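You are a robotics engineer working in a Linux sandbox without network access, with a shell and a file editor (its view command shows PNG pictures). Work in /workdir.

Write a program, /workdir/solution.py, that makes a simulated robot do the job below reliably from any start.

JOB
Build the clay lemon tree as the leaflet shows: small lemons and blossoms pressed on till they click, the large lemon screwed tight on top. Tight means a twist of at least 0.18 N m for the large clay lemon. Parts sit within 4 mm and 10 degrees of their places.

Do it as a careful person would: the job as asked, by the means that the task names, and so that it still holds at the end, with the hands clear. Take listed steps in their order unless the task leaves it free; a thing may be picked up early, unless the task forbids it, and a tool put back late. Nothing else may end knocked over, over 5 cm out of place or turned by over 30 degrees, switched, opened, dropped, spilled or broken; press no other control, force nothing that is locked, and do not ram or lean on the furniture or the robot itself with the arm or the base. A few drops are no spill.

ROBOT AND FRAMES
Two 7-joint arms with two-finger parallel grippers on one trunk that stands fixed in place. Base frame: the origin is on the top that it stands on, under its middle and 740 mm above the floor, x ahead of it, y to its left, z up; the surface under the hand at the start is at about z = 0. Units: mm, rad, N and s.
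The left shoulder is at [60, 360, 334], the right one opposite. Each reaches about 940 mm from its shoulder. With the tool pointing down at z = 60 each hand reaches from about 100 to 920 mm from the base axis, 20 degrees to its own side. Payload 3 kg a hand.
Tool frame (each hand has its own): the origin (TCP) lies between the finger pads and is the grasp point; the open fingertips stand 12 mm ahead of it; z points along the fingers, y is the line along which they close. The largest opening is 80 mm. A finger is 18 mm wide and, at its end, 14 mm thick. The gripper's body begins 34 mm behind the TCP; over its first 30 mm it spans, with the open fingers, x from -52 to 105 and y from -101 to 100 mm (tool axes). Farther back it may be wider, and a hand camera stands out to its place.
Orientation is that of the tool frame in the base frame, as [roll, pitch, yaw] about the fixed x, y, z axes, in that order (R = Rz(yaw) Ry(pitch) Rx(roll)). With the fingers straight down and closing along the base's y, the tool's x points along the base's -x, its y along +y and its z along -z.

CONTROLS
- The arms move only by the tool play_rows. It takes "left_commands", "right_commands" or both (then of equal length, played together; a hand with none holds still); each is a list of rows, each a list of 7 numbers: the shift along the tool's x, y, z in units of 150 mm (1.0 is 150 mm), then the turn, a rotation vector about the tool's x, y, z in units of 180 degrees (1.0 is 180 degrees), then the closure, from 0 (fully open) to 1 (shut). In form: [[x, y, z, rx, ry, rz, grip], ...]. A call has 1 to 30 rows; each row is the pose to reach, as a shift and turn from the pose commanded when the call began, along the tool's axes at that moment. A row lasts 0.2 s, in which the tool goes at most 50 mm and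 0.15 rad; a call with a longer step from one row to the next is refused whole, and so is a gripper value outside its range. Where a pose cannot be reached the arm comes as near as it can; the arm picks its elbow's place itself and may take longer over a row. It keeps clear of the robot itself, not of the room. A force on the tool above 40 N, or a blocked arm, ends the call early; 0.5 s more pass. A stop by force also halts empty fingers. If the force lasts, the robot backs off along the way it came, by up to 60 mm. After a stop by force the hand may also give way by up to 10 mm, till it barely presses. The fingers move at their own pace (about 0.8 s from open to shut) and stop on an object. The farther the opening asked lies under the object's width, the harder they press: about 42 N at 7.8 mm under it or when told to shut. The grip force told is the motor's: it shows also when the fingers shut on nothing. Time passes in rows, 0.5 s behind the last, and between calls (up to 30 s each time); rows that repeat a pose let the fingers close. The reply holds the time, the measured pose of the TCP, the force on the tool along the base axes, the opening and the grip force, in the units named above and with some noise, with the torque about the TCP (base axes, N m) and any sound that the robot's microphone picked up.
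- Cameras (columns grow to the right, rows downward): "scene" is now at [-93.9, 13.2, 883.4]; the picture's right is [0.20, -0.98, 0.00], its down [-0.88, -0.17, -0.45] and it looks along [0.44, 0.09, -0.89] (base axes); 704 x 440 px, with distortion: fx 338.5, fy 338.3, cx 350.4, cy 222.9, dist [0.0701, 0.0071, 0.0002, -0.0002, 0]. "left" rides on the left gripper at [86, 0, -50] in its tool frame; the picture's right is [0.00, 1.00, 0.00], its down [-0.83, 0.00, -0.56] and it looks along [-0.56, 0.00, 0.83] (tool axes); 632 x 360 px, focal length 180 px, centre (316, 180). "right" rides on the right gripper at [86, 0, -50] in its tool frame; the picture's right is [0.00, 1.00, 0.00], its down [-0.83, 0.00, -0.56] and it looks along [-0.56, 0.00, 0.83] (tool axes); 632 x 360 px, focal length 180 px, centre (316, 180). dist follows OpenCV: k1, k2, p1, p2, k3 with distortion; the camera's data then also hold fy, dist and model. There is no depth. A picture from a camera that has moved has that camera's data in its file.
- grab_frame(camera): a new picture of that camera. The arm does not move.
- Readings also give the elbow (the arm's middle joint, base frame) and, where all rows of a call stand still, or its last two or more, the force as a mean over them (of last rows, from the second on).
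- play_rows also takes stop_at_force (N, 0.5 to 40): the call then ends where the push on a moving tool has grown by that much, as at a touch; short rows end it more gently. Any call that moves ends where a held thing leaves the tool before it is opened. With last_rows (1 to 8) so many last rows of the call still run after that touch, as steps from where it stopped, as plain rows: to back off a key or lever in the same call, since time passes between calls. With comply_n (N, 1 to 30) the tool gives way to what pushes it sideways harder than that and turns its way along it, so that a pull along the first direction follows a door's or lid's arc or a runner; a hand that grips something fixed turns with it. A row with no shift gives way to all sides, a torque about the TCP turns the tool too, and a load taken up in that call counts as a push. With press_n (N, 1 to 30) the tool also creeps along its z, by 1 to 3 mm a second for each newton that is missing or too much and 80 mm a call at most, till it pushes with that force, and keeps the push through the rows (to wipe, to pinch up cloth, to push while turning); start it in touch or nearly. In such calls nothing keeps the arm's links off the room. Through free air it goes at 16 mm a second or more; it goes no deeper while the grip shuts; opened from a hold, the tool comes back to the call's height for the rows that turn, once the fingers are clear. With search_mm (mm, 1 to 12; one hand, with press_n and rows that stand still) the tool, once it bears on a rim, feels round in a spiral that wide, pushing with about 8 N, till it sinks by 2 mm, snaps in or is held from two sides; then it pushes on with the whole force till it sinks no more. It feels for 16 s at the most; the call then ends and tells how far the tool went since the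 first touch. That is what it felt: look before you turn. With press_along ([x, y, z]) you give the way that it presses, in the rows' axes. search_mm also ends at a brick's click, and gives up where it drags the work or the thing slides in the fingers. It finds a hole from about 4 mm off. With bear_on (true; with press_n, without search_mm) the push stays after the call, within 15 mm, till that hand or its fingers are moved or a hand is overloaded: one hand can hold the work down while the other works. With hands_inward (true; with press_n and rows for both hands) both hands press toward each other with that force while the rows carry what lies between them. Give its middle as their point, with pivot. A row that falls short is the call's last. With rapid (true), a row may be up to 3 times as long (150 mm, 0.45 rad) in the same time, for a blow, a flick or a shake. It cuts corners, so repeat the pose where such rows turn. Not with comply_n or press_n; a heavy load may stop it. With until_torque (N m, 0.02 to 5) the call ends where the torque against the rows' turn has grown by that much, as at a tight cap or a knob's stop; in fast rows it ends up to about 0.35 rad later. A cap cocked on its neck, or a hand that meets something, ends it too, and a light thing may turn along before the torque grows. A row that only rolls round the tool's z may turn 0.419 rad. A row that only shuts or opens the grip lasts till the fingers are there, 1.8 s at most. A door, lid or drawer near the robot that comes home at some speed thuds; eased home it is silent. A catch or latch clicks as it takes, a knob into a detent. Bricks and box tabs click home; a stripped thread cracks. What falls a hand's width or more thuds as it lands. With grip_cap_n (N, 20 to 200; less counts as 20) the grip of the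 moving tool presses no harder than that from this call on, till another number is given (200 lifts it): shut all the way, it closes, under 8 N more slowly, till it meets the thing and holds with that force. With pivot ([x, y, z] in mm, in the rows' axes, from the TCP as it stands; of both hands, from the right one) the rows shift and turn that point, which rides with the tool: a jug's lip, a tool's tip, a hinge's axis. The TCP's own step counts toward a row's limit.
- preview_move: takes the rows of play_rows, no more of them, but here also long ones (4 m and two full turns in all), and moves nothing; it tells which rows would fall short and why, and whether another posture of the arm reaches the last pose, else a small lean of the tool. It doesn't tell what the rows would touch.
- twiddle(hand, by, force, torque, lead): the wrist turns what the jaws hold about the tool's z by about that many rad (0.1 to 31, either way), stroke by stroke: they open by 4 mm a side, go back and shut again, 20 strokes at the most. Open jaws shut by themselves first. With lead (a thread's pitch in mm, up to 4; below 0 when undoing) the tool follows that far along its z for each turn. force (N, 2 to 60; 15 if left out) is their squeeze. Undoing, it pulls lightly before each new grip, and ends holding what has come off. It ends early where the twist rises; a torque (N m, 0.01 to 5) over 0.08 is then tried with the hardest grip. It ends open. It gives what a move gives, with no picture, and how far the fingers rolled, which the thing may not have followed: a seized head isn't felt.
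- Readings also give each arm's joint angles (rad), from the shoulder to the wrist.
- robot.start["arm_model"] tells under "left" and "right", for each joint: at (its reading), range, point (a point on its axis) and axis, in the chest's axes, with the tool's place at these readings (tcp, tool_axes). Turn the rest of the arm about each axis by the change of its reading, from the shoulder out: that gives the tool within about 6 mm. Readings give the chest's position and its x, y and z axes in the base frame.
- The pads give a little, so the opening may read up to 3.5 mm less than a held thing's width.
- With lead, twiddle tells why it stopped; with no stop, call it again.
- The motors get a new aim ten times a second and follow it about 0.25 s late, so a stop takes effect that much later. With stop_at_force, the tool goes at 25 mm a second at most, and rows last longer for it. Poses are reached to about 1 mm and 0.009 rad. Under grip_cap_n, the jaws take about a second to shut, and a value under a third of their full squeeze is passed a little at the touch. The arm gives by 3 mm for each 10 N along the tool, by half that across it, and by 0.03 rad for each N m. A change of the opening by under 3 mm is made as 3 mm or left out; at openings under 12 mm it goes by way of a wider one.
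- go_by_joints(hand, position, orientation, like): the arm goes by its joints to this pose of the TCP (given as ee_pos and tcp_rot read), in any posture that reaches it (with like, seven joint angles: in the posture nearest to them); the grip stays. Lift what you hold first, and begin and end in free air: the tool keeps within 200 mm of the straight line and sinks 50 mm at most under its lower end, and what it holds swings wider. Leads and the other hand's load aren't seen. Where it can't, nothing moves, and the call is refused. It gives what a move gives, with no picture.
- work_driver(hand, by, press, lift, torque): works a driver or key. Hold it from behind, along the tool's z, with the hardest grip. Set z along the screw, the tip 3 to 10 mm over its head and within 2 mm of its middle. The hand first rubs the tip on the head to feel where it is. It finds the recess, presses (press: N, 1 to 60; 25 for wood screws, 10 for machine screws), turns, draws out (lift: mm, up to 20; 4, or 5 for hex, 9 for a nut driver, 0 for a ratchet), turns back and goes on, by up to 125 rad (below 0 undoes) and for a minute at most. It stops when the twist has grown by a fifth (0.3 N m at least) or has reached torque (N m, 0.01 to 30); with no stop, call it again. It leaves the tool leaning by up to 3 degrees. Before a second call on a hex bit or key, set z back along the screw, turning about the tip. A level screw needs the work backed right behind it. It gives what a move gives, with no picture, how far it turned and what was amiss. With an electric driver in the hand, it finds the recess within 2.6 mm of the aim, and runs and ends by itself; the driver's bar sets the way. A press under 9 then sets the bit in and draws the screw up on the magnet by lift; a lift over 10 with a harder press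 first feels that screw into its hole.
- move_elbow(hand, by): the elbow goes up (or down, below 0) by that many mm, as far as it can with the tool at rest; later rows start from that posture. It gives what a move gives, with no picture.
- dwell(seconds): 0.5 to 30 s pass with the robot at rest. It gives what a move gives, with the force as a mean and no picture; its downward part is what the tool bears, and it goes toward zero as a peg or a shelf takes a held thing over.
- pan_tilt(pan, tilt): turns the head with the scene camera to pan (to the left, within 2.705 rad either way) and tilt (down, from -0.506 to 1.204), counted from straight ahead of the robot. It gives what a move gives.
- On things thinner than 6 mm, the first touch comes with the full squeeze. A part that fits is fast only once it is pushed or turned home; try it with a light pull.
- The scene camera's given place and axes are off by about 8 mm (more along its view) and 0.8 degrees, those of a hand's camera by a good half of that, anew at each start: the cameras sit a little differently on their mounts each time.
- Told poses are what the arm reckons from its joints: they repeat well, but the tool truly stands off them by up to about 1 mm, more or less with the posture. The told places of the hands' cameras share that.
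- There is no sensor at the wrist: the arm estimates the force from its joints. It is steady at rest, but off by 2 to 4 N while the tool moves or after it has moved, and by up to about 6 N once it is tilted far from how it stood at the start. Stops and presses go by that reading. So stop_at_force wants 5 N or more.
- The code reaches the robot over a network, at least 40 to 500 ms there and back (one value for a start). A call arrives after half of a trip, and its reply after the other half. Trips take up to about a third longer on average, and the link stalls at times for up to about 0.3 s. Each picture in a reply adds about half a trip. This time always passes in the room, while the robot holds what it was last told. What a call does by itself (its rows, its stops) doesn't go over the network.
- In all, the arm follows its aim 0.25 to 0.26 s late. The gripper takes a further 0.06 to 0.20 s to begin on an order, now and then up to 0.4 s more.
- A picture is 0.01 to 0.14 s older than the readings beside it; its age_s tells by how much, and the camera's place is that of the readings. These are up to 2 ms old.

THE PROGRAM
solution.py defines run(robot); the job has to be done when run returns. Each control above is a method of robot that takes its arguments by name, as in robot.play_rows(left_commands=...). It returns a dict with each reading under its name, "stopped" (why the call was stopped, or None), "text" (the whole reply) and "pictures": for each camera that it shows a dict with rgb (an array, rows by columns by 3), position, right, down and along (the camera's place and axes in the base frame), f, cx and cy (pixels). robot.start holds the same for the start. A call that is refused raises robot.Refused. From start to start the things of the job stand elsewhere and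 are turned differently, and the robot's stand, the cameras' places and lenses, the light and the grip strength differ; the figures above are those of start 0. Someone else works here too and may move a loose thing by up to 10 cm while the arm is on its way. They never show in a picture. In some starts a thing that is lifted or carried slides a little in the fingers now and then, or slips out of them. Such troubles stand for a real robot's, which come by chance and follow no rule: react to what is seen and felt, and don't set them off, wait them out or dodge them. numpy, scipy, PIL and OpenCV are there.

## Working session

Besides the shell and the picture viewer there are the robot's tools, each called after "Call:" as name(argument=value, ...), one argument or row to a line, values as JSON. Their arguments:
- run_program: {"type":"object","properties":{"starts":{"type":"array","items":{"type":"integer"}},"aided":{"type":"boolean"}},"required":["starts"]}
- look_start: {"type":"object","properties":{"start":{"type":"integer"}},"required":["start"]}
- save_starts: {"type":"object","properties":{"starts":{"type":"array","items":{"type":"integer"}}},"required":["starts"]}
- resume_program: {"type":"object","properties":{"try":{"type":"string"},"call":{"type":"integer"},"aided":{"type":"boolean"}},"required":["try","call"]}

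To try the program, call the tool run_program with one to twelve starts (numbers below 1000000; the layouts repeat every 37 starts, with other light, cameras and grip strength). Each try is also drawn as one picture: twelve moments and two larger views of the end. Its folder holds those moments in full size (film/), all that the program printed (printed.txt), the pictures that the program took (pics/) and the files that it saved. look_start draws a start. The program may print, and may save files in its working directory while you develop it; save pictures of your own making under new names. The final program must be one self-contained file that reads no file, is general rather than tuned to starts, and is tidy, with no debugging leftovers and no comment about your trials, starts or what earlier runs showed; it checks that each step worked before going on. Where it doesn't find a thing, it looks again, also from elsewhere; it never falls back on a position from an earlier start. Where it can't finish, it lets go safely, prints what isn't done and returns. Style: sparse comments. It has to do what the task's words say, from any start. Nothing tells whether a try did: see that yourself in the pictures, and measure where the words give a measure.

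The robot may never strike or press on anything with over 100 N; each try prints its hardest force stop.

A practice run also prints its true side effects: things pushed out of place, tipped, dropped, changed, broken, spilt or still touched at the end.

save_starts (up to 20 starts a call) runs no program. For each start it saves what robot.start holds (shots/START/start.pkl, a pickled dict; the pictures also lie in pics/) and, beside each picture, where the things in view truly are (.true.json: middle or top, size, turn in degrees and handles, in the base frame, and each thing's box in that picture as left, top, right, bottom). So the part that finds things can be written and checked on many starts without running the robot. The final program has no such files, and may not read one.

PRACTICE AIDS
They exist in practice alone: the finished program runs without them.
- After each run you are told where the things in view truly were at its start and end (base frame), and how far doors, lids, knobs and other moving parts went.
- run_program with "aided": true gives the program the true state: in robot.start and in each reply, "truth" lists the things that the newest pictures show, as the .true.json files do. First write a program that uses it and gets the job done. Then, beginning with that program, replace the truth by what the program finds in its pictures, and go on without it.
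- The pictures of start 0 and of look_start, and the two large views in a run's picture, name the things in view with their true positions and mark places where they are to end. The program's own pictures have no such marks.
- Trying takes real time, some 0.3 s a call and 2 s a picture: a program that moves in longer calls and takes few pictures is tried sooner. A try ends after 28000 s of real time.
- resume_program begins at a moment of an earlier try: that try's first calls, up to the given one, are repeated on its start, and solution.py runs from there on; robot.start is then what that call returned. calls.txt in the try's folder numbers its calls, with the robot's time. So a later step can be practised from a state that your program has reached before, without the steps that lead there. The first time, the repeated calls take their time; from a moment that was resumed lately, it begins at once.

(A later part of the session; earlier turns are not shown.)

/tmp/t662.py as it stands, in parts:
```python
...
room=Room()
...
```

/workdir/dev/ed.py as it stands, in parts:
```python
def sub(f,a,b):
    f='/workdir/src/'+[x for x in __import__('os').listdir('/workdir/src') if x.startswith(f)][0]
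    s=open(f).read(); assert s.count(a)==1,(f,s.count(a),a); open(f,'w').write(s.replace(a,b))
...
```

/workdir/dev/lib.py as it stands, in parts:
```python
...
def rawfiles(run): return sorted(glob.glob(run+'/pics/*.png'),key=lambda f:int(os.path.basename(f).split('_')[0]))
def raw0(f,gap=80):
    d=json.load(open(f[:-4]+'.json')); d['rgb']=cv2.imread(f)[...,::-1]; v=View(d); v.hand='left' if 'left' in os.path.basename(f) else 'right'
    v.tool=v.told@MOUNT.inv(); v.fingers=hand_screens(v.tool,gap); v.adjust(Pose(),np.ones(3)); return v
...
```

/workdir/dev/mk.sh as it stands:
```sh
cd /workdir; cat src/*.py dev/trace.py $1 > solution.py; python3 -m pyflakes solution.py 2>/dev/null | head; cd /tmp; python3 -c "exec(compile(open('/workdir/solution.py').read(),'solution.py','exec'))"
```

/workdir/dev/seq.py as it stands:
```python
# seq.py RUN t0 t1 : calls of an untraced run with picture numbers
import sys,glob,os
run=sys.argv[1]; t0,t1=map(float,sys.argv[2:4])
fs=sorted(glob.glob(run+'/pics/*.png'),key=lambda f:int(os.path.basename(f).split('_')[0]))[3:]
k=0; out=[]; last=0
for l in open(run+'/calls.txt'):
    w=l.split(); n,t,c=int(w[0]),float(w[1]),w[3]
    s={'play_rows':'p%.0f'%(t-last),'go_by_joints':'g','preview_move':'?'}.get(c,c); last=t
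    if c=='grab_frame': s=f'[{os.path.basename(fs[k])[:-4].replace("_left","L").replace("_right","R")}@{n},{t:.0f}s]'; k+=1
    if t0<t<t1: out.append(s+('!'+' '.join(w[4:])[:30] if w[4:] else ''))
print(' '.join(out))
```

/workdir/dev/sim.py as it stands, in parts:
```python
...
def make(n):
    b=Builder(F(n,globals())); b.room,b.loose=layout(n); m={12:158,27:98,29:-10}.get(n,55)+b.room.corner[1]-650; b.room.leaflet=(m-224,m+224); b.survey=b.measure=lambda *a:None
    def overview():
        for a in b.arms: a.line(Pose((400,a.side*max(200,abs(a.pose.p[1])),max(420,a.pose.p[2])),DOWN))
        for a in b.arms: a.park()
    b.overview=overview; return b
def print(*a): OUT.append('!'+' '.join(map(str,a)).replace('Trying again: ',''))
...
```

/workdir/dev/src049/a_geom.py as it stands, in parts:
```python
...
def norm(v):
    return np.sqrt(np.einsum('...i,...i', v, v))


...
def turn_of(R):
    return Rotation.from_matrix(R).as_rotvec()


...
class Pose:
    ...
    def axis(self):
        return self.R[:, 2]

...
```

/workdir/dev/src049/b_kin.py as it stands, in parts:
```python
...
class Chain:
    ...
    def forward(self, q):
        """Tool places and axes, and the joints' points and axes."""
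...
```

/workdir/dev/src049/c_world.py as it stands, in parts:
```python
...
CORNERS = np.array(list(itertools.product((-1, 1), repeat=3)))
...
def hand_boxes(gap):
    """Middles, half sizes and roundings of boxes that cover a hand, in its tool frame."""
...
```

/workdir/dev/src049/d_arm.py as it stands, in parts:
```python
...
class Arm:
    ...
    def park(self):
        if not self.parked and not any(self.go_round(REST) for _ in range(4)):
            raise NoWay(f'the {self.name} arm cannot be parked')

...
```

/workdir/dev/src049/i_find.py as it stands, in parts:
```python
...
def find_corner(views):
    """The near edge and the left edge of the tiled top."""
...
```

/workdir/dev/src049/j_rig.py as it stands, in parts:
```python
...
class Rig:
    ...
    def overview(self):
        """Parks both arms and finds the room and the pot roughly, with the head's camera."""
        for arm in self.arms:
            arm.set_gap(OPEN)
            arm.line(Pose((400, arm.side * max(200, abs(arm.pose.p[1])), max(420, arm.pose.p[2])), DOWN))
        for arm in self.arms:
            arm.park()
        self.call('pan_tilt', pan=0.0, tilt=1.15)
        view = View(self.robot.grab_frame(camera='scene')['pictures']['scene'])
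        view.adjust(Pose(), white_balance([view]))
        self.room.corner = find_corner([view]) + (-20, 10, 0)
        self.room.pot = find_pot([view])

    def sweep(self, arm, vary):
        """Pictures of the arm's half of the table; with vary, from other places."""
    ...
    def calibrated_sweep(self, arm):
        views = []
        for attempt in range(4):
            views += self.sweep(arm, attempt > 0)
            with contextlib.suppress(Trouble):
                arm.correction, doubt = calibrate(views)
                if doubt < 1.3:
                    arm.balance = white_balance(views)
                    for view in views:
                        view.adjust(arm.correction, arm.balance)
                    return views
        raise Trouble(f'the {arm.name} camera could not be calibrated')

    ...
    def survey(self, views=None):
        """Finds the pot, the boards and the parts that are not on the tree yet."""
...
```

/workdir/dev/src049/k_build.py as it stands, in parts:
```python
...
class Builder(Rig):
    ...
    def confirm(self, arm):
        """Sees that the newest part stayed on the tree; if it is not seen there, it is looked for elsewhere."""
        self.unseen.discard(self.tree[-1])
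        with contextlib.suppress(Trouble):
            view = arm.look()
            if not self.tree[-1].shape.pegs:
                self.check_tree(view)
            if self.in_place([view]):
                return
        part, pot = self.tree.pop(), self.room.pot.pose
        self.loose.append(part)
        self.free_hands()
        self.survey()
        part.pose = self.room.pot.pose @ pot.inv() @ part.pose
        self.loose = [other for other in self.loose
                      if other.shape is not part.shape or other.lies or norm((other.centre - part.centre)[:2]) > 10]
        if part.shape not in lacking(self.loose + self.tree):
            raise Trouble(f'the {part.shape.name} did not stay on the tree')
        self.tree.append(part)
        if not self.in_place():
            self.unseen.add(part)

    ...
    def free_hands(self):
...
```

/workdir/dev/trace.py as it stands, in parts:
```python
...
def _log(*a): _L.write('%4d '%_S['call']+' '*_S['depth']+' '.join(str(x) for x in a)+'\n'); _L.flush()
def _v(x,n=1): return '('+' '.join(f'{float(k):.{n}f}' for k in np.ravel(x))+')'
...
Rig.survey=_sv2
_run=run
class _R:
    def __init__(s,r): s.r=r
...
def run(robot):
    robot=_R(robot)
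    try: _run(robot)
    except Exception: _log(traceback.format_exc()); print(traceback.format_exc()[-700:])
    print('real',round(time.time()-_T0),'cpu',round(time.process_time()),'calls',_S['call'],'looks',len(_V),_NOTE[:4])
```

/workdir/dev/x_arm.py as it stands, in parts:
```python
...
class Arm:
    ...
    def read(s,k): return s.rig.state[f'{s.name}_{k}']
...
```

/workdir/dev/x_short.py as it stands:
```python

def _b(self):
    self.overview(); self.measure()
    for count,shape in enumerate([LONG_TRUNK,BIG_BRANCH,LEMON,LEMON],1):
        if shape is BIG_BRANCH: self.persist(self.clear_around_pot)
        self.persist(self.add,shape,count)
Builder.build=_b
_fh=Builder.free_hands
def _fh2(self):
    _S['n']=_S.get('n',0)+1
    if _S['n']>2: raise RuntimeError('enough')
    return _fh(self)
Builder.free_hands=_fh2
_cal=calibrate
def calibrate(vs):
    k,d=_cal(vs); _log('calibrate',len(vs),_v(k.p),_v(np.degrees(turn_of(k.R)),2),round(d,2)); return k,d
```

```bash
cd /workdir && cut -c1-200 runs/050_start662/log.txt | grep -v "^ *[0-9]* *\. play" | head -120; paste <(head -70 runs/050_start662/calls.txt) <(head -70 runs/049_start662/calls.txt) | awk '{print $1,$2,$4,"|",$6,$8}' | tr '\n' ';'
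```

```text
   7 . pan_tilt r {'pan': 0.0, 'tilt': 1.15} (333.0 -360.2 657.9) F (-0 -1 -2) gap 80.0
  29 POSTURE right (0.93 0.00 -0.23 2.26 0.21 1.73 0.20) (0.62 0.00 0.08 2.26 0.20 1.73 0.20)
  31 calibrate 6 (5.2 0.4 1.8) (0.17 -0.50 -0.21) 0.74
  53 calibrate 4 (-5.9 5.1 7.6) (-0.03 -0.19 0.05) 1.58
  73 calibrate 10 (-5.0 4.8 7.6) (-0.08 -0.25 0.02) 0.5
  73 > survey
  73 fit locate_pot v15 pot(317.9 70.7 0.1) t0 h-6 y11.1 s0.81 d (-4.4 -12.4 0.2) ray 1.8 rot (-0.0 0.0 0.6)
  73 > search_tree
  73 < survey v15 (-102.0 651.0 0.0) (-129 319) pot(317.9 70.7 0.1) t0 h-6 y11.1 s0.81 ['(-5.0 4.8 7.6)', '(5.2 0.4 1.8)']
  73     large branch(368.1 304.0 9.5) t0 h-120 y0.1 s0.76
  73     small branch(367.1 -280.5 9.7) t0 h104 y1.9 s0.74
  73     small lemon(328.7 -118.8 9.1) t2 h-123 y4.0 s0.90
  73     small lemon(270.7 -118.9 9.2) t2 h-136 y2.9 s0.89
  73     small lemon(387.3 -119.2 9.0) t2 h-159 y7.7 s0.88
  73     short trunk piece(244.7 451.7 0.5) t0 h-115 y4.1 s0.88
  73     small lemon(386.5 -177.0 9.2) t2 h-94 y-1.6 s0.87
  73     long trunk piece(215.9 332.6 9.6) t0 h-141 y-6.2 s0.87
  73     long trunk piece(323.4 459.2 0.3) t1 h-86 y1.0 s0.87
  73     small lemon(270.0 -235.5 9.3) t1 h-69 y7.3 s0.85
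  73     small lemon(447.6 -102.1 21.3) t81 h-103 y-150.0 s0.84
  73     large lemon(270.0 227.2 28.8) t85 h-152 y-153.7 s0.81
  73     small lemon(193.9 -150.2 22.9) t86 h97 y140.2 s0.80
  73     small lemon(270.4 -293.7 8.3) t0 h-32 y4.7 s0.80
  73     blossom(225.8 -30.6 21.6) t178 h-74 y-157.1 s0.68
  73     blossom(511.8 -276.8 22.0) t177 h-6 y-136.0 s0.67
  73     blossom(199.0 -313.1 10.1) t2 h88 y22.8 s0.61
  73     blossom(188.4 -184.2 10.3) t2 h-9 y-8.0 s0.56
  73     board(328.2 304.4 -0.2) t0 h93 y0.1 s0.76
  73     board(328.3 -206.9 0.3) t0 h-54 y0.0 s0.68
  73 > add long trunk piece 1
  73  > inspect long trunk piece(215.9 332.6 9.6) t0 h-141 y-6.2 s0.87
  82  < inspect v17 long trunk piece(216.0 332.6 9.0) t0 h-22 y-3.5 s0.72 err(0.0 -0.6 0.0) dtilt -0
  86  approach opt[right c2.9 (217 331 29) z(-0.50 0.50 -0.71) x(-0.5 0.5 0.7) g38 lean45] 
  86  > pick long trunk piece(216.0 332.6 9.0) t0 h-22 y-3.5 s0.72 opt[right c2.9 (217 331 29) z(-0.50 0.50 -0.71) x(-0.5 0.5 0.7) g38 lean45]
  88   fit pick v18 long trunk piece(216.1 332.6 9.1) t0 h-44 y-0.1 s0.53 d (0.2 -0.1 0.1) ray -0.1 rot (0.3 0.3 -0.1)
  91  > slide_on right
  91   > line_up right False
  94    approach opt[right c0.6 (319 72 125) z(-0.39 -0.59 -0.71) x(-0.4 -0.6 0.7) g30 lean45] 
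  96    truth held err(0.5 0.2 -0.6) dtilt -0
  96    fit check_hold v19 long trunk piece(316.3 69.4 230.2) t0 h-48 y100.9 s0.47 d (-1.7 -1.5 5.0) ray -5.4 rot (0.2 -0.1 -0.0)
  96    fit tree v19 (317.9 70.7 0.1) s0.80 off0.0
  96    fit tree v19 (317.8 70.5 0.1) s0.80 off0.0
 100  > confirm right
 102   fit tree v20 (318.0 70.7 0.1) s0.79 off0.0
 102   fit tree v20 (318.0 70.8 0.1) s0.79 off0.0
 102   fit in_place v20 long trunk piece(318.8 71.6 60.2) t2 h-149 y100.7 s0.66 d (0.2 0.5 0.1) ray -0.1 rot (1.1 -1.9 -0.2)
 102   fit in_place v20 long trunk piece(318.6 71.4 68.1) t2 h-142 y100.6 s0.68 d (0.0 0.2 -0.0) ray 0.1 rot (1.5 -1.9 -0.4)
 102   fit in_place v20 long trunk piece(318.4 71.2 76.0) t2 h-143 y100.9 s0.63 d (-0.1 0.1 -0.1) ray 0.1 rot (1.3 -1.7 -0.1)
 102   fit in_place v20 long trunk piece(317.9 71.0 84.1) t1 h-116 y101.3 s0.49 d (-0.2 0.1 -0.0) ray 0.0 rot (0.6 -0.3 0.4)
 102   fit in_place v20 long trunk piece(318.0 70.6 92.0) t2 h-135 y100.8 s0.39 d (-0.4 -0.6 -0.1) ray 0.0 rot (1.5 -1.5 -0.2)
 102   fit in_place v20 long trunk piece(317.5 70.5 100.1) t1 h-34 y100.9 s0.35 d (-0.3 -0.3 -0.0) ray -0.0 rot (0.3 0.5 0.0)
 102   fit in_place v20 long trunk piece(317.3 70.3 108.0) t2 h-61 y101.0 s0.36 d (-0.4 -0.9 -0.1) ray 0.0 rot (1.5 0.8 0.0)
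 102   fit in_place v20 long trunk piece(317.2 70.0 116.0) t2 h-56 y101.0 s0.32 d (-0.4 -1.2 -0.1) ray 0.0 rot (1.8 1.2 0.0)
 102 > clear_around_pot
 102  > inspect large lemon(270.0 227.2 28.8) t85 h-152 y-153.7 s0.81
 110  < inspect v22 large lemon(270.5 227.2 27.7) t85 h-152 y168.3 s0.73 
 113  approach opt[right c3.7 (246 214 30) z(-0.30 -0.16 -0.94) x(0.8 0.4 -0.3) g58 lean-105] 
 113  > pick large lemon(270.5 227.2 27.7) t85 h-152 y168.3 s0.73 opt[right c3.7 (246 214 30) z(-0.30 -0.16 -0.94) x(0.8 0.4 -0.3) g58 lean-105]
 115   fit pick v23 large lemon(270.6 227.4 27.3) t84 h-152 y-155.8 s0.68 d (0.3 0.1 0.3) ray -0.4 rot (-0.3 1.4 0.2)
 118  > put_down right
 120   POSTURE right (0.66 -0.05 -0.05 2.29 0.13 1.24 -2.52) (0.44 -0.05 0.17 2.29 0.14 1.24 -2.53)
 122   approach opt[right c3.5 (467 -377 20) z(-0.17 0.16 -0.97) x(0.7 -0.7 -0.2) g50 lean-103] 
 124   truth held 
 124   fit check_hold v24 large lemon(487.8 -398.4 71.8) t90 h135 y154.2 s0.19 d (2.0 -1.7 1.3) ray -2.8 rot (-0.1 -0.2 -0.3)
 127 > add large branch 2
 127  > inspect large branch(368.1 304.0 9.5) t0 h-120 y0.1 s0.76
 135  < inspect v26 large branch(368.1 303.6 9.1) t0 h-142 y0.0 s0.69 err(-0.1 -0.6 -0.1) dtilt -0
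 138  approach opt[right c1.5 (368 304 29) z(0.00 0.00 -1.00) x(0.0 -1.0 -0.0) g41 lean-0] 
 138  > pick large branch(368.1 303.6 9.1) t0 h-142 y0.0 s0.69 opt[right c1.5 (368 304 29) z(0.00 0.00 -1.00) x(0.0 -1.0 -0.0) g41 lean-0]
 140   fit pick v27 large branch(368.1 303.5 9.5) t0 h-152 y0.0 s0.65 d (-0.0 -0.2 0.4) ray -0.4 rot (0.0 -0.1 0.0)
 143  > slide_on right
 143   > line_up right False
 146    approach opt[right c0.6 (318 70 188) z(0.00 -0.00 -1.00) x(0.2 -1.0 0.0) g34 lean0] 
 148    truth held err(0.8 0.1 0.3) dtilt -0
 148    fit check_hold v28 large branch(318.1 70.3 225.4) t0 h-49 y11.2 s0.58 d (0.2 -0.6 0.1) ray -0.6 rot (0.2 0.0 -0.1)
 148    fit check_hold v28 large branch(318.1 70.2 225.5) t0 h-54 y11.2 s0.58 d (0.2 -0.7 0.2) ray -0.7 rot (0.2 0.0 -0.1)
 148    fit tree v28 (318.0 70.6 0.1) s0.69 off0.0
 148    fit tree v28 (318.0 70.0 0.1) s0.72 off0.0
 152  > confirm right
 154   fit in_place v29 large branch(318.4 70.2 96.6) t0 h52 y11.1 s0.66 d (0.5 -0.3 0.5) ray -0.6 rot (-0.3 0.2 -0.1)
 154   fit in_place v29 large branch(318.4 69.8 97.8) t1 h44 y11.1 s0.65 d (0.6 -0.7 -6.4) ray 5.4 rot (-0.4 0.4 -0.0)
 154 > add small lemon 3
 154  > inspect small lemon(387.3 -119.2 9.0) t2 h-159 y7.7 s0.88
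 163  < inspect v31 small lemon(386.3 -119.3 9.0) t0 h-117 y7.5 s0.82 
 166  approach opt[right c1.1 (386 -119 28) z(0.00 0.00 -1.00) x(0.7 -0.7 -0.0) g47 lean0] 
 166  > pick small lemon(386.3 -119.3 9.0) t0 h-117 y7.5 s0.82 opt[right c1.1 (386 -119 28) z(0.00 0.00 -1.00) x(0.7 -0.7 -0.0) g47 lean0]
 168   fit pick v32 small lemon(386.6 -119.2 9.1) t0 h-167 y0.2 s0.81 d (0.2 0.1 0.1) ray -0.1 rot (0.1 -0.5 0.2)
 171  > press_on right
 171   > line_up right
 174    approach opt[right c0.1 (378 30 124) z(-0.05 0.02 -1.00) x(0.9 -0.5 -0.1) g39 lean-0] 
 176    truth held 
 176    fit check_hold v33 small lemon(378.6 30.1 151.0) t3 h-34 y14.8 s0.61 d (2.1 -1.1 0.5) ray -2.3 rot (-0.1 0.2 0.0)
 176    fit tree v33 (318.1 70.6 0.1) s0.63 off0.6 large branch(318.7 70.5 96.8) t1 h-44 y11.1 s0.00
 176    fit tree v33 (318.4 70.7 0.1) s0.63 off0.5 large branch(318.8 70.6 96.8) t1 h-52 y10.9 s0.00
 182  > confirm right
 184   fit tree v34 (318.2 70.7 0.1) s0.58 off0.4 large branch(318.1 71.0 97.0) t5 h-32 y11.2 s0.00
 184   fit tree v34 (318.3 70.8 0.1) s0.58 off0.5 large branch(317.9 71.1 97.0) t5 h-33 y11.1 s0.00
 184   fit in_place v34 small lemon(378.3 30.6 100.9) t1 h-58 y15.0 s0.64 d (0.4 -0.3 1.2) ray -1.2 rot (-2.3 -4.1 0.3)
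 184   fit in_place v34 small lemon(378.9 30.4 103.5) t5 h-44 y13.4 s0.63 d (2.1 -1.5 -3.2) ray 0.6 rot (0.5 -0.8 -1.5)
 184 > add small lemon 4
 184  > inspect small lemon(327.3 -118.4 8.7) t3 h-50 y4.3 s0.90
 195  < inspect v36 small lemon(328.2 -120.1 9.0) t0 h-16 y-1.6 s0.86 err(-0.2 0.1 0.2) dtilt -0
 199  approach opt[left c0.8 (328 -120 28) z(-0.00 0.00 -1.00) x(0.9 -0.5 -0.0) g47 lean0] 
 199  > pick small lemon(328.2 -120.1 9.0) t0 h-16 y-1.6 s0.86 opt[left c0.8 (328 -120 28) z(-0.00 0.00 -1.00) x(0.9 -0.5 -0.0) g47 lean0]
 201   fit pick v37 small lemon(327.8 -120.8 9.2) t0 h163 y0.1 s0.82 d (-0.5 -0.7 0.2) ray -0.0 rot (-0.1 -0.3 0.1)
 204  > press_on left
 204   > line_up left
 207    approach opt[left c0.7 (280 11 125) z(0.03 0.04 -1.00) x(0.9 0.5 0.0) g40 lean-0] 
 209    truth held err(-0.1 -0.4 0.1) dtilt 1
 209    fit check_hold v38 small lemon(282.1 11.9 152.1) t4 h-102 y60.0 s0.53 d (1.5 -0.1 0.7) ray -1.4 rot (0.9 0.8 0.3)
 209    fit tree v38 (318.1 70.6 0.1) s0.67 off0.2 large branch(318.0 70.4 97.3) t5 h-36 y11.2 s0.00
 209    fit tree v38 (318.0 70.0 0.1) s0.67 off0.4 large branch(318.0 70.4 97.3) t5 h-36 y11.2 s0.00
 215  > confirm left
 217   fit tree v39 (318.1 70.6 0.1) s0.66 off1.1 large branch(319.2 70.4 97.4) t3 h-81 y11.9 s0.00
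 217   fit tree v39 (319.4 70.6 0.1) s0.65 off0.2 large branch(319.2 70.4 97.4) t3 h-81 y11.9 s0.00
 217   fit in_place v39 small lemon(281.9 11.9 104.4) t3 h-93 y60.7 s0.74 d (0.6 0.4 0.9) ray -1.2 rot (0.2 -0.7 -0.3)
 217   fit in_place v39 small lemon(282.4 12.1 106.6) t3 h-37 y60.8 s0.74 d (2.0 1.2 -3.8) ray 1.6 rot (-1.3 1.9 -0.1)
1 0.9 play_rows | 0.9 play_rows;2 2.6 play_rows | 2.6 play_rows;3 3.6 play_rows | 3.6 play_rows;4 5.3 play_rows | 5.3 play_rows;5 7.3 go_by_joints | 7.3 go_by_joints;6 9.4 go_by_joints | 9.4 go_by_joints;7 10.8 pan_tilt | 10.8 pan_tilt;8 11.2 grab_frame | 11.2 grab_frame;9 12.6 play_rows | 12.6 play_rows;10 14.4 go_by_joints | 14.4 go_by_joints;11 16.4 go_by_joints | 16.4 go_by_joints;12 17.5 play_rows | 17.5 play_rows;13 17.8 grab_frame | 17.8 grab_frame;14 19.8 go_by_joints | 19.8 go_by_joints;15 20.9 play_rows | 20.9 play_rows;16 21.2 grab_frame | 21.2 grab_frame;17 24.2 go_by_joints | 24.3 go_by_joints;18 26.2 go_by_joints | 26.1 go_by_joints;19 27.2 play_rows | 27.2 play_rows;20 27.6 grab_frame | 27.5 grab_frame;21 31.2 go_by_joints | 31.0 go_by_joints;22 34.3 go_by_joints | 34.2 go_by_joints;23 35.4 play_rows | 35.2 play_rows;24 35.7 grab_frame | 35.6 grab_frame;25 38.2 go_by_joints | 38.1 go_by_joints;26 39.8 go_by_joints | 39.7 go_by_joints;27 40.8 play_rows | 40.8 play_rows;28 41.2 grab_frame | 41.1 grab_frame;29 43.7 go_by_joints | 43.6 go_by_joints;30 47.2 go_by_joints | 47.2 go_by_joints;31 48.3 play_rows | 48.2 play_rows;32 48.7 grab_frame | 48.6 grab_frame;33 50.5 play_rows | 50.8 play_rows;34 54.0 go_by_joints | 53.9 go_by_joints;35 56.9 go_by_joints | 56.8 go_by_joints;36 57.9 play_rows | 57.8 play_rows;37 58.2 grab_frame | 58.2 grab_frame;38 59.9 go_by_joints | 59.8 go_by_joints;39 60.9 play_rows | 60.9 go_by_joints;40 61.2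 grab_frame | 62.0 go_by_joints;41 68.4 go_by_joints | 69.0 go_by_joints;42 70.1 go_by_joints | 70.6 go_by_joints;43 71.1 play_rows | 71.7 play_rows;44 71.5 grab_frame | 72.0 grab_frame;45 74.6 go_by_joints | 75.2 go_by_joints;46 78.0 go_by_joints | 78.6 go_by_joints;47 79.1 go_by_joints | 79.7 go_by_joints;48 80.1 go_by_joints | 80.8 go_by_joints;49 82.7 go_by_joints | 83.4 go_by_joints;50 83.8 go_by_joints | 84.5 go_by_joints;51 85.0 go_by_joints | 85.6 play_rows;52 88.3 go_by_joints | 85.9 grab_frame;53 89.3 play_rows | 89.5 go_by_joints;54 89.7 grab_frame | 90.5 play_rows;55 91.2 play_rows | 90.9 grab_frame;56 94.0 go_by_joints | 106.3 play_rows;57 95.0 play_rows | 109.1 go_by_joints;58 95.4 grab_frame | 110.1 play_rows;59 98.0 go_by_joints | 110.5 grab_frame;60 99.0 play_rows | 113.1 go_by_joints;61 99.4 grab_frame | 114.2 play_rows;62 102.3 go_by_joints | 114.6 grab_frame;63 103.4 play_rows | 117.5 go_by_joints;64 103.7 grab_frame | 118.6 play_rows;65 106.5 go_by_joints | 118.9 grab_frame;66 109.1 go_by_joints | 121.8 go_by_joints;67 110.2 play_rows | 124.4 go_by_joints;68 110.5 grab_frame | 125.4 play_rows;69 112.7 go_by_joints | 125.8 grab_frame;70 113.8 play_rows | 128.0 go_by_joints;
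```

```bash
cd /workdir && python dev/seq.py runs/049_start662 0 110; cat > /tmp/t2.py <<'E'
exec(open('/workdir/dev/lib.py').read())
run='runs/049_start662'
fs=[f for f in rawfiles(run)[3:] if 'left' in os.path.basename(f)]
vs=[raw0(f) for f in fs[:16]]
for k in (3,4,5,6,8,10,16):
    try:
        c,d=calibrate(vs[:k]); print(k,os.path.basename(fs[k-1]),c.p.round(1),np.degrees(turn_of(c.R)).round(2),round(d,2))
    except Trouble as e: print(k,e)
E
python /tmp/t2.py
```

```text
p1 p2 p1 p2 g g pan_tilt [010_scene@8,11s] p1 g g p1 [016R@13,18s] g p1 [019R@16,21s] g g p1 [024R@20,28s] g g p1 [029R@24,36s] g g p1 [034R@28,41s] g g p1 [039R@32,49s] p2 g g p1 [046L@37,58s] g g g g g p1 [055L@44,72s] g g g g g g p1 [065L@52,86s] g p1 [069L@55,91s] p15 g
3 065_left.png [-1.5  3.1  1.8] [-0.01 -0.13  0.04] 4.35
4 069_left.png [-2.5  7.9 -2. ] [-0.06 -0.23  0.04] 0.95
5 074_left.png [-3.3  6.9  2.9] [-0.06 -0.25  0.1 ] 1.83
6 078_left.png [-4.6  5.8  7.1] [-0.01 -0.26  0.09] 0.78
8 086_left.png [-5.1  5.4  7.3] [-0.05 -0.24  0.06] 0.71
10 093_left.png [-5.2  4.8  7.7] [-0.08 -0.23  0.09] 0.53
16 252_left.png [-5.   4.4  7.8] [-0.12 -0.27  0.12] 0.38
```

```bash
cd /workdir; nproc; free -g | head -2; cat > dev/t_cal.py <<'E'
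import os; os.environ['OMP_NUM_THREADS']='1'; os.environ['OPENBLAS_NUM_THREADS']='1'
exec(open('/workdir/dev/lib.py').read())
cv2.setNumThreads(1)
_f=features
def features(v):
    if not hasattr(v,'ft'): v.ft=_f(v)
    return v.ft
for run in sys.argv[1:]:
  for h in('right','left'):
    fs=[f for f in rawfiles(run)[3:] if h in os.path.basename(f)]
    vs=[raw0(f) for f in fs[:22]]
    # first sweep = leading views far from the table
    far=[(-v.told.p[2]/v.told.axis[2]) for v in vs]; n=0
    while n<len(vs) and far[n]>330 and n<6: n+=1
    ref,dr=calibrate(vs); out=[]
    for k in sorted({n,8,10}):
        try: c,d=calibrate(vs[:k]); out.append(f'{k}: e{norm(c.p-ref.p):.1f} d{d:.2f}')
        except Trouble as e: out.append(f'{k}: --')
    print(os.path.basename(run),h,len(vs),ref.p.round(1),f'{dr:.2f} |',' | '.join(out),flush=True)
E
ls -d runs/044* runs/049* | grep -v 659 | xargs -P 4 -n 3 python dev/t_cal.py 2>&1 | sort
```

```text
2
               total        used        free      shared  buff/cache   available
Mem:               3           0           3           0           0           3
044_start148 left 22 [-1.5  0.6  7.3] 0.33 | 5: e0.5 d0.82 | 8: e0.4 d0.64 | 10: e0.4 d0.49
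044_start148 right 22 [-0.8  1.1 -3.3] 0.33 | 5: e0.5 d0.87 | 8: e0.4 d0.66 | 10: e0.8 d0.60
044_start188 left 22 [-2.9  2.   1.5] 0.45 | 5: e1.4 d0.77 | 8: e1.1 d0.68 | 10: e0.9 d0.67
044_start188 right 22 [ 0.8 -1.8 -0.6] 0.33 | 5: e0.5 d0.84 | 8: e0.3 d0.73 | 10: e0.2 d0.65
044_start228 left 22 [3.1 0.8 4.7] 0.39 | 5: e0.5 d0.79 | 8: e0.5 d0.64 | 10: e0.6 d0.61
044_start228 right 22 [ 3.2  2.4 -1.4] 0.42 | 5: e0.3 d0.86 | 8: e0.4 d0.77 | 10: e0.6 d0.73
044_start266 left 22 [-0.8  0.6  3.9] 0.38 | 5: e1.7 d0.73 | 8: e0.6 d0.69 | 10: e0.7 d0.60
044_start266 right 22 [-2.9 -2.5 -3. ] 0.45 | 5: e1.6 d0.88 | 8: e1.4 d0.68 | 10: e0.9 d0.60
044_start304 left 22 [ 2.1 -0.7 -4.5] 0.34 | 4: e1.7 d1.12 | 8: e1.2 d0.58 | 10: e1.1 d0.48
044_start304 right 22 [ 1.7  3.7 -0.1] 0.31 | 5: e0.7 d0.90 | 8: e0.6 d0.79 | 10: e0.8 d0.71
044_start342 left 22 [-2.5 -0.5 -9.6] 0.53 | 5: e1.1 d0.83 | 8: e1.4 d0.65 | 10: e1.4 d0.64
044_start342 right 22 [-0.6 -1.4  0.2] 0.32 | 5: e0.7 d0.83 | 8: e0.3 d0.70 | 10: e0.1 d0.66
044_start381 left 22 [ 2.2 -1.9 11.1] 0.31 | 6: e1.5 d0.75 | 8: e1.4 d0.71 | 10: e1.4 d0.58
044_start381 right 22 [-1.4 -0.2 -3.6] 0.41 | 6: e0.9 d0.81 | 8: e0.3 d0.69 | 10: e0.4 d0.65
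044_start423 left 22 [-2.3 -3.5  0.3] 0.33 | 5: e0.4 d0.73 | 8: e0.3 d0.64 | 10: e0.5 d0.51
044_start423 right 22 [ 3.4 -0.4 -0.2] 0.36 | 6: e0.8 d0.77 | 8: e0.7 d0.72 | 10: e0.6 d0.70
044_start464 left 22 [-2.2 -0.2  1.2] 0.31 | 5: e0.7 d1.01 | 8: e0.4 d0.59 | 10: e0.3 d0.53
044_start464 right 22 [-0.2 -3.8 -4.1] 0.37 | 6: e1.6 d0.76 | 8: e0.7 d0.72 | 10: e0.9 d0.55
044_start506 left 22 [-3.2  3.7  5. ] 0.35 | 6: e1.3 d0.73 | 8: e1.1 d0.56 | 10: e0.8 d0.52
044_start506 right 22 [ 2.  -1.9  3.1] 0.36 | 5: e0.9 d0.78 | 8: e0.9 d0.75 | 10: e0.6 d0.64
044_start544 left 22 [2.8 2.1 3.3] 0.31 | 6: e1.7 d0.73 | 8: e1.2 d0.55 | 10: e1.5 d0.48
044_start544 right 22 [ -1.3   0.2 -11. ] 0.41 | 6: e1.2 d0.85 | 8: e0.5 d0.73 | 10: e0.9 d0.63
044_start589 left 22 [ 0.8 -0.8  0.2] 0.41 | 6: e1.7 d0.71 | 8: e1.3 d0.53 | 10: e0.9 d0.52
044_start589 right 22 [-3.  -1.6  7. ] 0.35 | 6: e1.3 d0.74 | 8: e0.2 d0.65 | 10: e0.3 d0.61
049_start630 left 22 [ 0.9 -3.1  1.8] 0.49 | 4: e1.7 d0.99 | 8: e0.5 d0.81 | 10: e0.5 d0.74
049_start630 right 22 [ 0.5  0.3 -1. ] 0.32 | 6: e1.0 d0.81 | 8: e0.8 d0.74 | 10: e0.9 d0.64
049_start631 left 22 [ 0.5  0.7 -4.7] 0.38 | 6: e1.2 d0.85 | 8: e0.7 d0.62 | 10: e0.8 d0.59
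049_start631 right 22 [ 0.5  2.  -5.9] 0.36 | 5: e1.8 d0.90 | 8: e1.4 d0.67 | 10: e1.5 d0.61
049_start632 left 22 [-3.5  1.4  0.2] 0.52 | 4: e0.5 d1.02 | 8: e0.6 d0.74 | 10: e0.4 d0.70
049_start632 right 22 [ 1.6 -2.5 -0.1] 0.37 | 5: e1.1 d0.82 | 8: e0.4 d0.70 | 10: e0.2 d0.64
049_start633 left 22 [ 1.4  2.3 -1.8] 0.25 | 5: e1.0 d0.80 | 8: e0.5 d0.68 | 10: e0.6 d0.55
049_start633 right 22 [-3.9  3.2 -3.1] 0.36 | 5: e0.3 d0.85 | 8: e0.8 d0.69 | 10: e0.8 d0.65
049_start634 left 22 [ 0.  -1.7 -0.6] 0.44 | 5: e0.5 d0.74 | 8: e0.7 d0.67 | 10: e0.9 d0.67
049_start634 right 22 [-1.  -3.  -0.4] 0.36 | 5: e1.0 d0.92 | 8: e0.6 d0.74 | 10: e0.1 d0.67
049_start637 left 22 [ 4.6 -2.2 -4.3] 0.48 | 5: e2.5 d0.73 | 8: e2.5 d0.63 | 10: e2.3 d0.61
049_start637 right 22 [ 4.2 -5.4 -0.9] 0.30 | 6: e1.2 d0.75 | 8: e1.1 d0.72 | 10: e1.0 d0.63
049_start639 left 22 [-0.4 -0.5  3.5] 0.45 | 5: e1.2 d0.75 | 8: e1.2 d0.54 | 10: e1.1 d0.51
049_start639 right 22 [ 0.5 -1.   6.8] 0.36 | 5: e1.2 d0.93 | 8: e1.2 d0.69 | 10: e0.5 d0.64
049_start641 left 22 [1.5 2.  2.8] 0.51 | 5: e2.7 d0.74 | 8: e0.6 d0.68 | 10: e1.2 d0.64
049_start641 right 22 [ 5.7 -0.2  3.2] 0.34 | 6: e0.3 d0.77 | 8: e0.3 d0.75 | 10: e0.8 d0.66
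049_start642 left 22 [-4.1 -1.1 -0.4] 0.41 | 6: e0.9 d0.77 | 8: e1.0 d0.54 | 10: e1.0 d0.51
049_start642 right 22 [ 4.1 -3.1  6.2] 0.42 | 6: e1.5 d0.82 | 8: e1.1 d0.76 | 10: e1.4 d0.63
049_start651 left 22 [ 0.3 -1.1 -4.8] 0.40 | 5: e1.0 d0.80 | 8: e0.7 d0.63 | 10: e0.4 d0.54
049_start651 right 22 [ 2.9  0.1 -1.4] 0.36 | 5: e0.6 d0.78 | 8: e0.5 d0.66 | 10: e0.6 d0.59
049_start662 left 22 [-4.5  4.   7.3] 0.32 | 5: e5.4 d1.83 | 8: e1.4 d0.71 | 10: e1.1 d0.53
049_start662 right 22 [4.8 0.1 2.5] 0.35 | 6: e0.5 d0.78 | 8: e0.6 d0.62 | 10: e0.4 d0.59
```

```bash
cd /workdir && for f in runs/0[3-5]*/log.txt; do n=${f#*start}; n=${n%/*}; echo "$((n%37)) $(grep -m1 '< survey' $f | sed 's/.*survey v//; s/pot.*//; s/ 0.0)/)/; s/\.0//g')"; done | sort -n | awk 'NF>1{if($1!=p)printf "\n%s:",$1; p=$1; $1=""; $2=""; printf "%s",$0}'; echo; grep -h "survey\b.*v[0-9]" -m1 runs/04[0-2]*/log.txt | sed 's/.*survey v//' | awk '{printf $1" "}'
```

```text
  (-105 654) (-171 277)
1:  (-102 648) (-159 289)  (-102 648) (-159 289)  (-105 651) (-159 289)
2:  (-105 648) (-177 271)  (-102 651) (-174 274)
4:  (-102 651) (-174 274)  (-102 648) (-177 271)  (-102 651) (-177 271)  (-102 651) (-174 274)  (-102 651) (-174 274)  (-102 651) (-174 274)  (-105 651) (-168 280)
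5:  (-102 648) (-165 283)  (-102 651) (-171 277)
6:  (-102 651) (-171 277)
7:  (-105 648) (-180 268)
8:  (-102 651) (-150 298)  (-105 651) (-153 295)
9:  (-102 648) (-162 286)
10:  (-153 648) (-174 274)  (-156 651) (-171 277)  (-153 651) (-171 277)  (-156 648) (-174 274)
11:  (-105 651) (-171 277)
12:  (-102 651) (-66 382)  (-102 648) (-63 385)  (-99 648) (-66 382)
13:  (-54 549) (-249 199)  (-54 549) (-252 196)
14:  (-102 648) (-162 286)  (-102 648) (-162 286)  (-102 648) (-162 286)  (-102 648) (-162 286)
15:  (-102 648) (-162 286)  (-105 645) (-162 286)  (-105 651) (-165 283)
16:  (-102 654) (-162 286)
17:  (-102 651) (-171 277)  (-102 648) (-171 277)
18:  (-102 648) (-174 274)  (-102 648) (-177 271)
19:  (-51 498) (-342 106)  (-51 504) (-339 109)
20:  (-54 501) (-330 118)
21:  (-102 651) (-156 292)  (-105 654) (-159 289)
22:  (-105 651) (-162 286)
23:  (-102 648) (-207 241)  (-102 648) (-207 241)  (-105 651) (-207 241)
24:  (-102 648) (-198 250)  (-102 651) (-198 250)
25:  (-54 552) (-279 169)
26:  (-54 549) (-267 181)  (-54 552) (-270 178)
27:  (-105 651) (-126 322)  (-102 651) (-126 322)
28:  (-153 651) (-168 280)  (-153 651) (-171 277)  (-153 651) (-171 277)  (-156 648) (-171 277)
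29:  (-102 651) (-240 208)  (-102 651) (-240 208)  (-105 651) (-240 208)  (-102 648) (-240 208)
30:  (-102 651) (-189 259)
31:  (-105 648) (-165 283)  (-105 651) (-165 283)  (-102 648) (-165 283)
32:  (-102 651) (-186 262)  (-102 651) (-183 265)
33:  (-102 651) (-132 316)  (-102 651) (-129 319)
34:  (-54 501) (-306 142)
35:  (-102 648) (-156 292)  (-105 648) (-156 292)
36:  (-102 651) (-192 256)  (-102 651) (-189 259)
8 9 9 9 9 12 9 9 9 19 9 9 9 10 11 9 9 9 9 10 11 10 8 9 10 9 9 12 
```

```bash
cd /workdir && cat > /tmp/e.py <<'E'
exec(open('/workdir/dev/ed.py').read())
sub('j',"""        self.room.corner = find_corner([view]) + (-20, 10, 0)
""","""        # The robot stands on the top and clear of the wall, whatever this rough measure says.
        self.room.corner = np.minimum(find_corner([view]) + (-20, 10, 0), (-70, 655, 0))
""")
sub('j',"""        for attempt in range(4):
            views += self.sweep(arm, attempt > 0)""","""        for attempt in range(6):
            views += self.sweep(arm, attempt > 0)""")
sub('j',"if doubt < 1.3:","if len(views) > 8 and doubt < 0.9:")
sub('k',"""                    self.free_hands()
                    self.survey()
                return action""","""                    self.free_hands()
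                    (self.survey if attempt % 3 else self.measure)()
                return action""")
E
python /tmp/e.py; grep -n "calibrated_sweep" -A14 src/j_rig.py | head -40; cat dev/sim.py | head -60
```

```text
57:    def calibrated_sweep(self, arm):
58-        views = []
59-        for attempt in range(6):
60-            views += self.sweep(arm, attempt > 0)
61-            with contextlib.suppress(Trouble):
62-                arm.correction, doubt = calibrate(views)
63-                if len(views) > 8 and doubt < 0.9:
64-                    arm.balance = white_balance(views)
65-                    for view in views:
66-                        view.adjust(arm.correction, arm.balance)
67-                    return views
68-        raise Trouble(f'the {arm.name} camera could not be calibrated')
69-
70-    def measure(self):
71:        views = [view for arm in self.arms[::-1] for view in self.calibrated_sweep(arm)]
72-        self.room.corner = find_corner(views)
73-        self.room.leaflet = find_leaflet(views, self.room)
74-        self.survey(views)
75-
76-    def survey(self, views=None):
77-        """Finds the pot, the boards and the parts that are not on the tree yet."""
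78-        found, last_seen = [], self.loose
79-        for attempt in range(4):
80-            views = views or [view for arm in sorted(self.arms, key=lambda a: a.parked)
81-                              for view in self.sweep(arm, attempt > 0)]
82-            if not views:
83-                raise NoWay('no arm can be brought over the table')
84-            if not attempt:
85-                self.locate_pot(views)
exec(open('/workdir/dev/lib.py').read())
import importlib.util,io
sp=importlib.util.spec_from_file_location('fake','/workdir/dev/fake.py'); fk=importlib.util.module_from_spec(sp); sp.loader.exec_module(fk)
NM={'small clay lemon':LEMON,'white clay blossom':BLOSSOM,'long trunk piece':LONG_TRUNK,'short trunk piece':SHORT_TRUNK,'large leafy branch':BIG_BRANCH,'small leafy branch':SMALL_BRANCH}
def layout(n):
    f=f'/workdir/dev/lay/{n}.pkl'; room=Room()
    if os.path.exists(f):
        d=pickle.load(open(f,'rb')); room.corner=d['corner']; parts=[]
        for k,name,p,R in d['parts']:
            if k=='pot': room.pot=Part(POT,Pose(p,R),.7)
            elif k=='board': room.boards.append(Part(BOARDS[len(room.boards)],Pose(p,R),.7))
            elif k=='loose': parts.append(Part(SH[name],Pose(p,R),.7))
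        return room,parts
    rnd=np.random.default_rng(n); off=np.array((50,-125,0) if n in(13,19,20,25,26,34) else (-50,0,0) if n==28 else (0,0,0),float)
    room.corner=np.array([-102,650,0.])+off; room.boards=[Part(BOARDS[0],Pose(off+(328.5,303,0))),Part(BOARDS[1],Pose(off+(328.5,-206,0)))]; parts=[]
    for t in truth(n):
        c=np.array(t['centre'],float)
        if 'pot' in t['name']: room.pot=Part(POT,Pose(c*(X+Y),turn(Z*deg(t['yaw']))),.7); continue
        s=NM[t['name']]
        if any(norm(p.pose@(Z*p.shape.height/2)-c)<8 for p in parts): continue
        R=turn(Z*deg(t['yaw']+90*(not s.pegs)*0))if s.pegs else turn(Z*deg(t['yaw']-90))@turn(Y*deg(t['tilt']))
        parts.append(Part(s,Pose(c-R[:,2]*(10 if s.pegs else s.height/2),R),.7))
    for s,k in KIT.items():
        while sum(p.shape is s for p in parts)<k:
            spot=off+(rnd.uniform(150,450),rnd.uniform(-380,-60) if s is not BIG_LEMON else rnd.uniform(100,420),0); spot[2]=room.floor(spot)
            p=Part(s,rest_pose(s,spot,88 if s in(LEMON,BIG_LEMON) else 0,rnd.uniform(0,6.3)),.7)
            if ball_gaps(p.balls[None,:,:3],p.balls[:,3],np.vstack([room.edges()]+[o.balls for o in parts]))[0]>2 and room.distance(p.centre[None]+Z*10)[0]>20: parts.append(p)
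    return room,parts
def fit(part,*a,**k): return replace(part,score=.7)
Builder.check_tree=lambda *a:None
def settle(p,*a): return p
def end_vote(*a): return 1
def hole_astray(*a): return False
def identify(shape,spot,views,others=(),guesses=(),share=0): return Part(shape,guesses[0],.7)
class V: pose=None
def look(s): v=V(); v.pose=s.pose@s.mount; return v
Arm.look=look
OUT=[]
_pick=Builder.pick
def pick(s,part,o):
    s.robot.width=o.width; l=o.tool.R.T@o.part.pose.axis
    OUT.append(f"{''.join(w[0] for w in part.shape.name.split()[:2])}{np.degrees(part.tilt):.0f}{o.arm.name[0].upper()}{np.degrees(np.arctan2(l[0],-l[2])):.0f}c{o.cost:.0f}"); return _pick(s,part,o)
Builder.pick=pick
_pd=Builder.put_down
def pd(s,a):
    _pd(s,a); p=s.loose[-1]; OUT[-1]='['+OUT[-1]+f'>{np.degrees(p.tilt):.0f}]'
    if p.shape is BLOSSOM and 2>p.tilt>.5: p.pose=rest_pose(BLOSSOM,p.centre*(X+Y)+Z*s.room.floor(p.centre),68,np.arctan2(*p.pose.axis[1::-1]))
    return p
Builder.put_down=pd
_sg=Arm.set_gap
def sg(s,g,**k): r=_sg(s,g,**k); s.rig.state[s.name+'_finger_gap']=s.rig.robot.st[s.name+'_finger_gap']=g or s.rig.robot.width; return r
Arm.set_gap=sg
class F(fk.Fake):
    def play_rows(s,**k):
        g={h:s.st[h+'_finger_gap'] for h in s.ch}; r=fk.Fake.play_rows(s,**k)
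        for h in g: r[h+'_finger_gap']=s.st[h+'_finger_gap']=g[h]
        r['text']='snap' if 'press_n' in k else ''; return r
    def twiddle(s,**k): return dict(s.st,stopped='x',text='torque asked for')
def make(n):
    b=Builder(F(n,globals())); b.room,b.loose=layout(n); m={12:158,27:98,29:-10}.get(n,55)+b.room.corner[1]-650; b.room.leaflet=(m-224,m+224); b.survey=b.measure=lambda *a:None
```

```bash
cd /workdir && sed -n 60,90p dev/sim.py; cat > /tmp/t3.py <<'E'
import sys; sys.argv=['x']
exec(open('/workdir/dev/sim.py').read().split("if __name__")[0].split("for n in map")[0])
import resource
for n,cor in ((30,(-110,655,0)),(33,(-116,655,0)),(18,(-70,655,0)),(20,(-98,505,0)),(28,(-188,655,0))):
    b=make(n); b.loose=[]; b.room.boards=[]; b.room.corner=np.array(cor,float); b.room.leaflet=(-600,600)
    for a in b.arms: a.park()
    low=[1e9]; st=Arm.swing_to
    def sw(s,q,*a):
        p,R=s.chain.forward(np.linspace(s.q,q,20))[:2]; m,h,r=hand_boxes(80); c=(m[:,None]+CORNERS*h[:,None]).reshape(-1,3)
        w=c@R.transpose(0,2,1)+p[:,None]; low.append(w[...,2].min()); far.append(w[...,0].max()); return st(s,q,*a)
    Arm.swing_to=sw; far=[]
    t=time.time(); print(n,[[len(b.sweep(a,k>0)) for k in range(4)] for a in b.arms],'low',round(min(low)),'far',round(max(far)),round(time.time()-t)); Arm.swing_to=st
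E
python /tmp/t3.py
```

```text
    b=Builder(F(n,globals())); b.room,b.loose=layout(n); m={12:158,27:98,29:-10}.get(n,55)+b.room.corner[1]-650; b.room.leaflet=(m-224,m+224); b.survey=b.measure=lambda *a:None
    def overview():
        for a in b.arms: a.line(Pose((400,a.side*max(200,abs(a.pose.p[1])),max(420,a.pose.p[2])),DOWN))
        for a in b.arms: a.park()
    b.overview=overview; return b
def print(*a): OUT.append('!'+' '.join(map(str,a)).replace('Trying again: ',''))
if __name__=='__main__':
  for n in map(int,sys.argv[1:]):
    OUT.clear(); t=time.time(); b=make(n)
    try: b.build(); ok='ok'
    except Trouble as e: ok='FAILED'
    show=[o for o in OUT if o[0] in'[!' or int(o.split('c')[-1])>=9 or os.environ.get('ALL')]
    sys.stdout.write(f'{n} {ok} {time.time()-t:.0f}s {b.robot.calls}c '+' '.join(dict.fromkeys(show))[:700]+'\n'); sys.stdout.flush()
```

```bash
cd /workdir && sed -i 's/^import resource/import resource; del print/' /tmp/t3.py && python /tmp/t3.py
```

```text
30 [[6, 6, 5, 4], [6, 3, 6, 2]] low 146 far 541 1
33 [[6, 6, 5, 4], [6, 3, 6, 2]] low 145 far 541 1
18 [[6, 4, 4, 6], [6, 4, 4, 3]] low 153 far 533 1
20 [[6, 5, 4, 4], [6, 4, 6, 5]] low 148 far 540 1
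28 [[6, 5, 5, 5], [6, 2, 6, 4]] low 147 far 544 1
```

```bash
cd /workdir && python - <<'E'
s=open('dev/trace.py').read()
if '_cal=calibrate' not in s:
    s=s.replace("_run=run\n","_cal=calibrate\ndef calibrate(vs):\n    k,d=_cal(vs); _log('calibrate',len(vs),_v(k.p),_v(np.degrees(turn_of(k.R)),2),round(d,2)); return k,d\nimport resource\n_run=run\n")
    s=s.replace("'looks',len(_V),","'looks',len(_V),'MB',resource.getrusage(0).ru_maxrss//1024,")
    open('dev/trace.py','w').write(s)
s=open('dev/x_short.py').read().split('_cal=calibrate')[0]; open('dev/x_short.py','w').write(s)
E
sh dev/mk.sh
```

```text
(no output)
```

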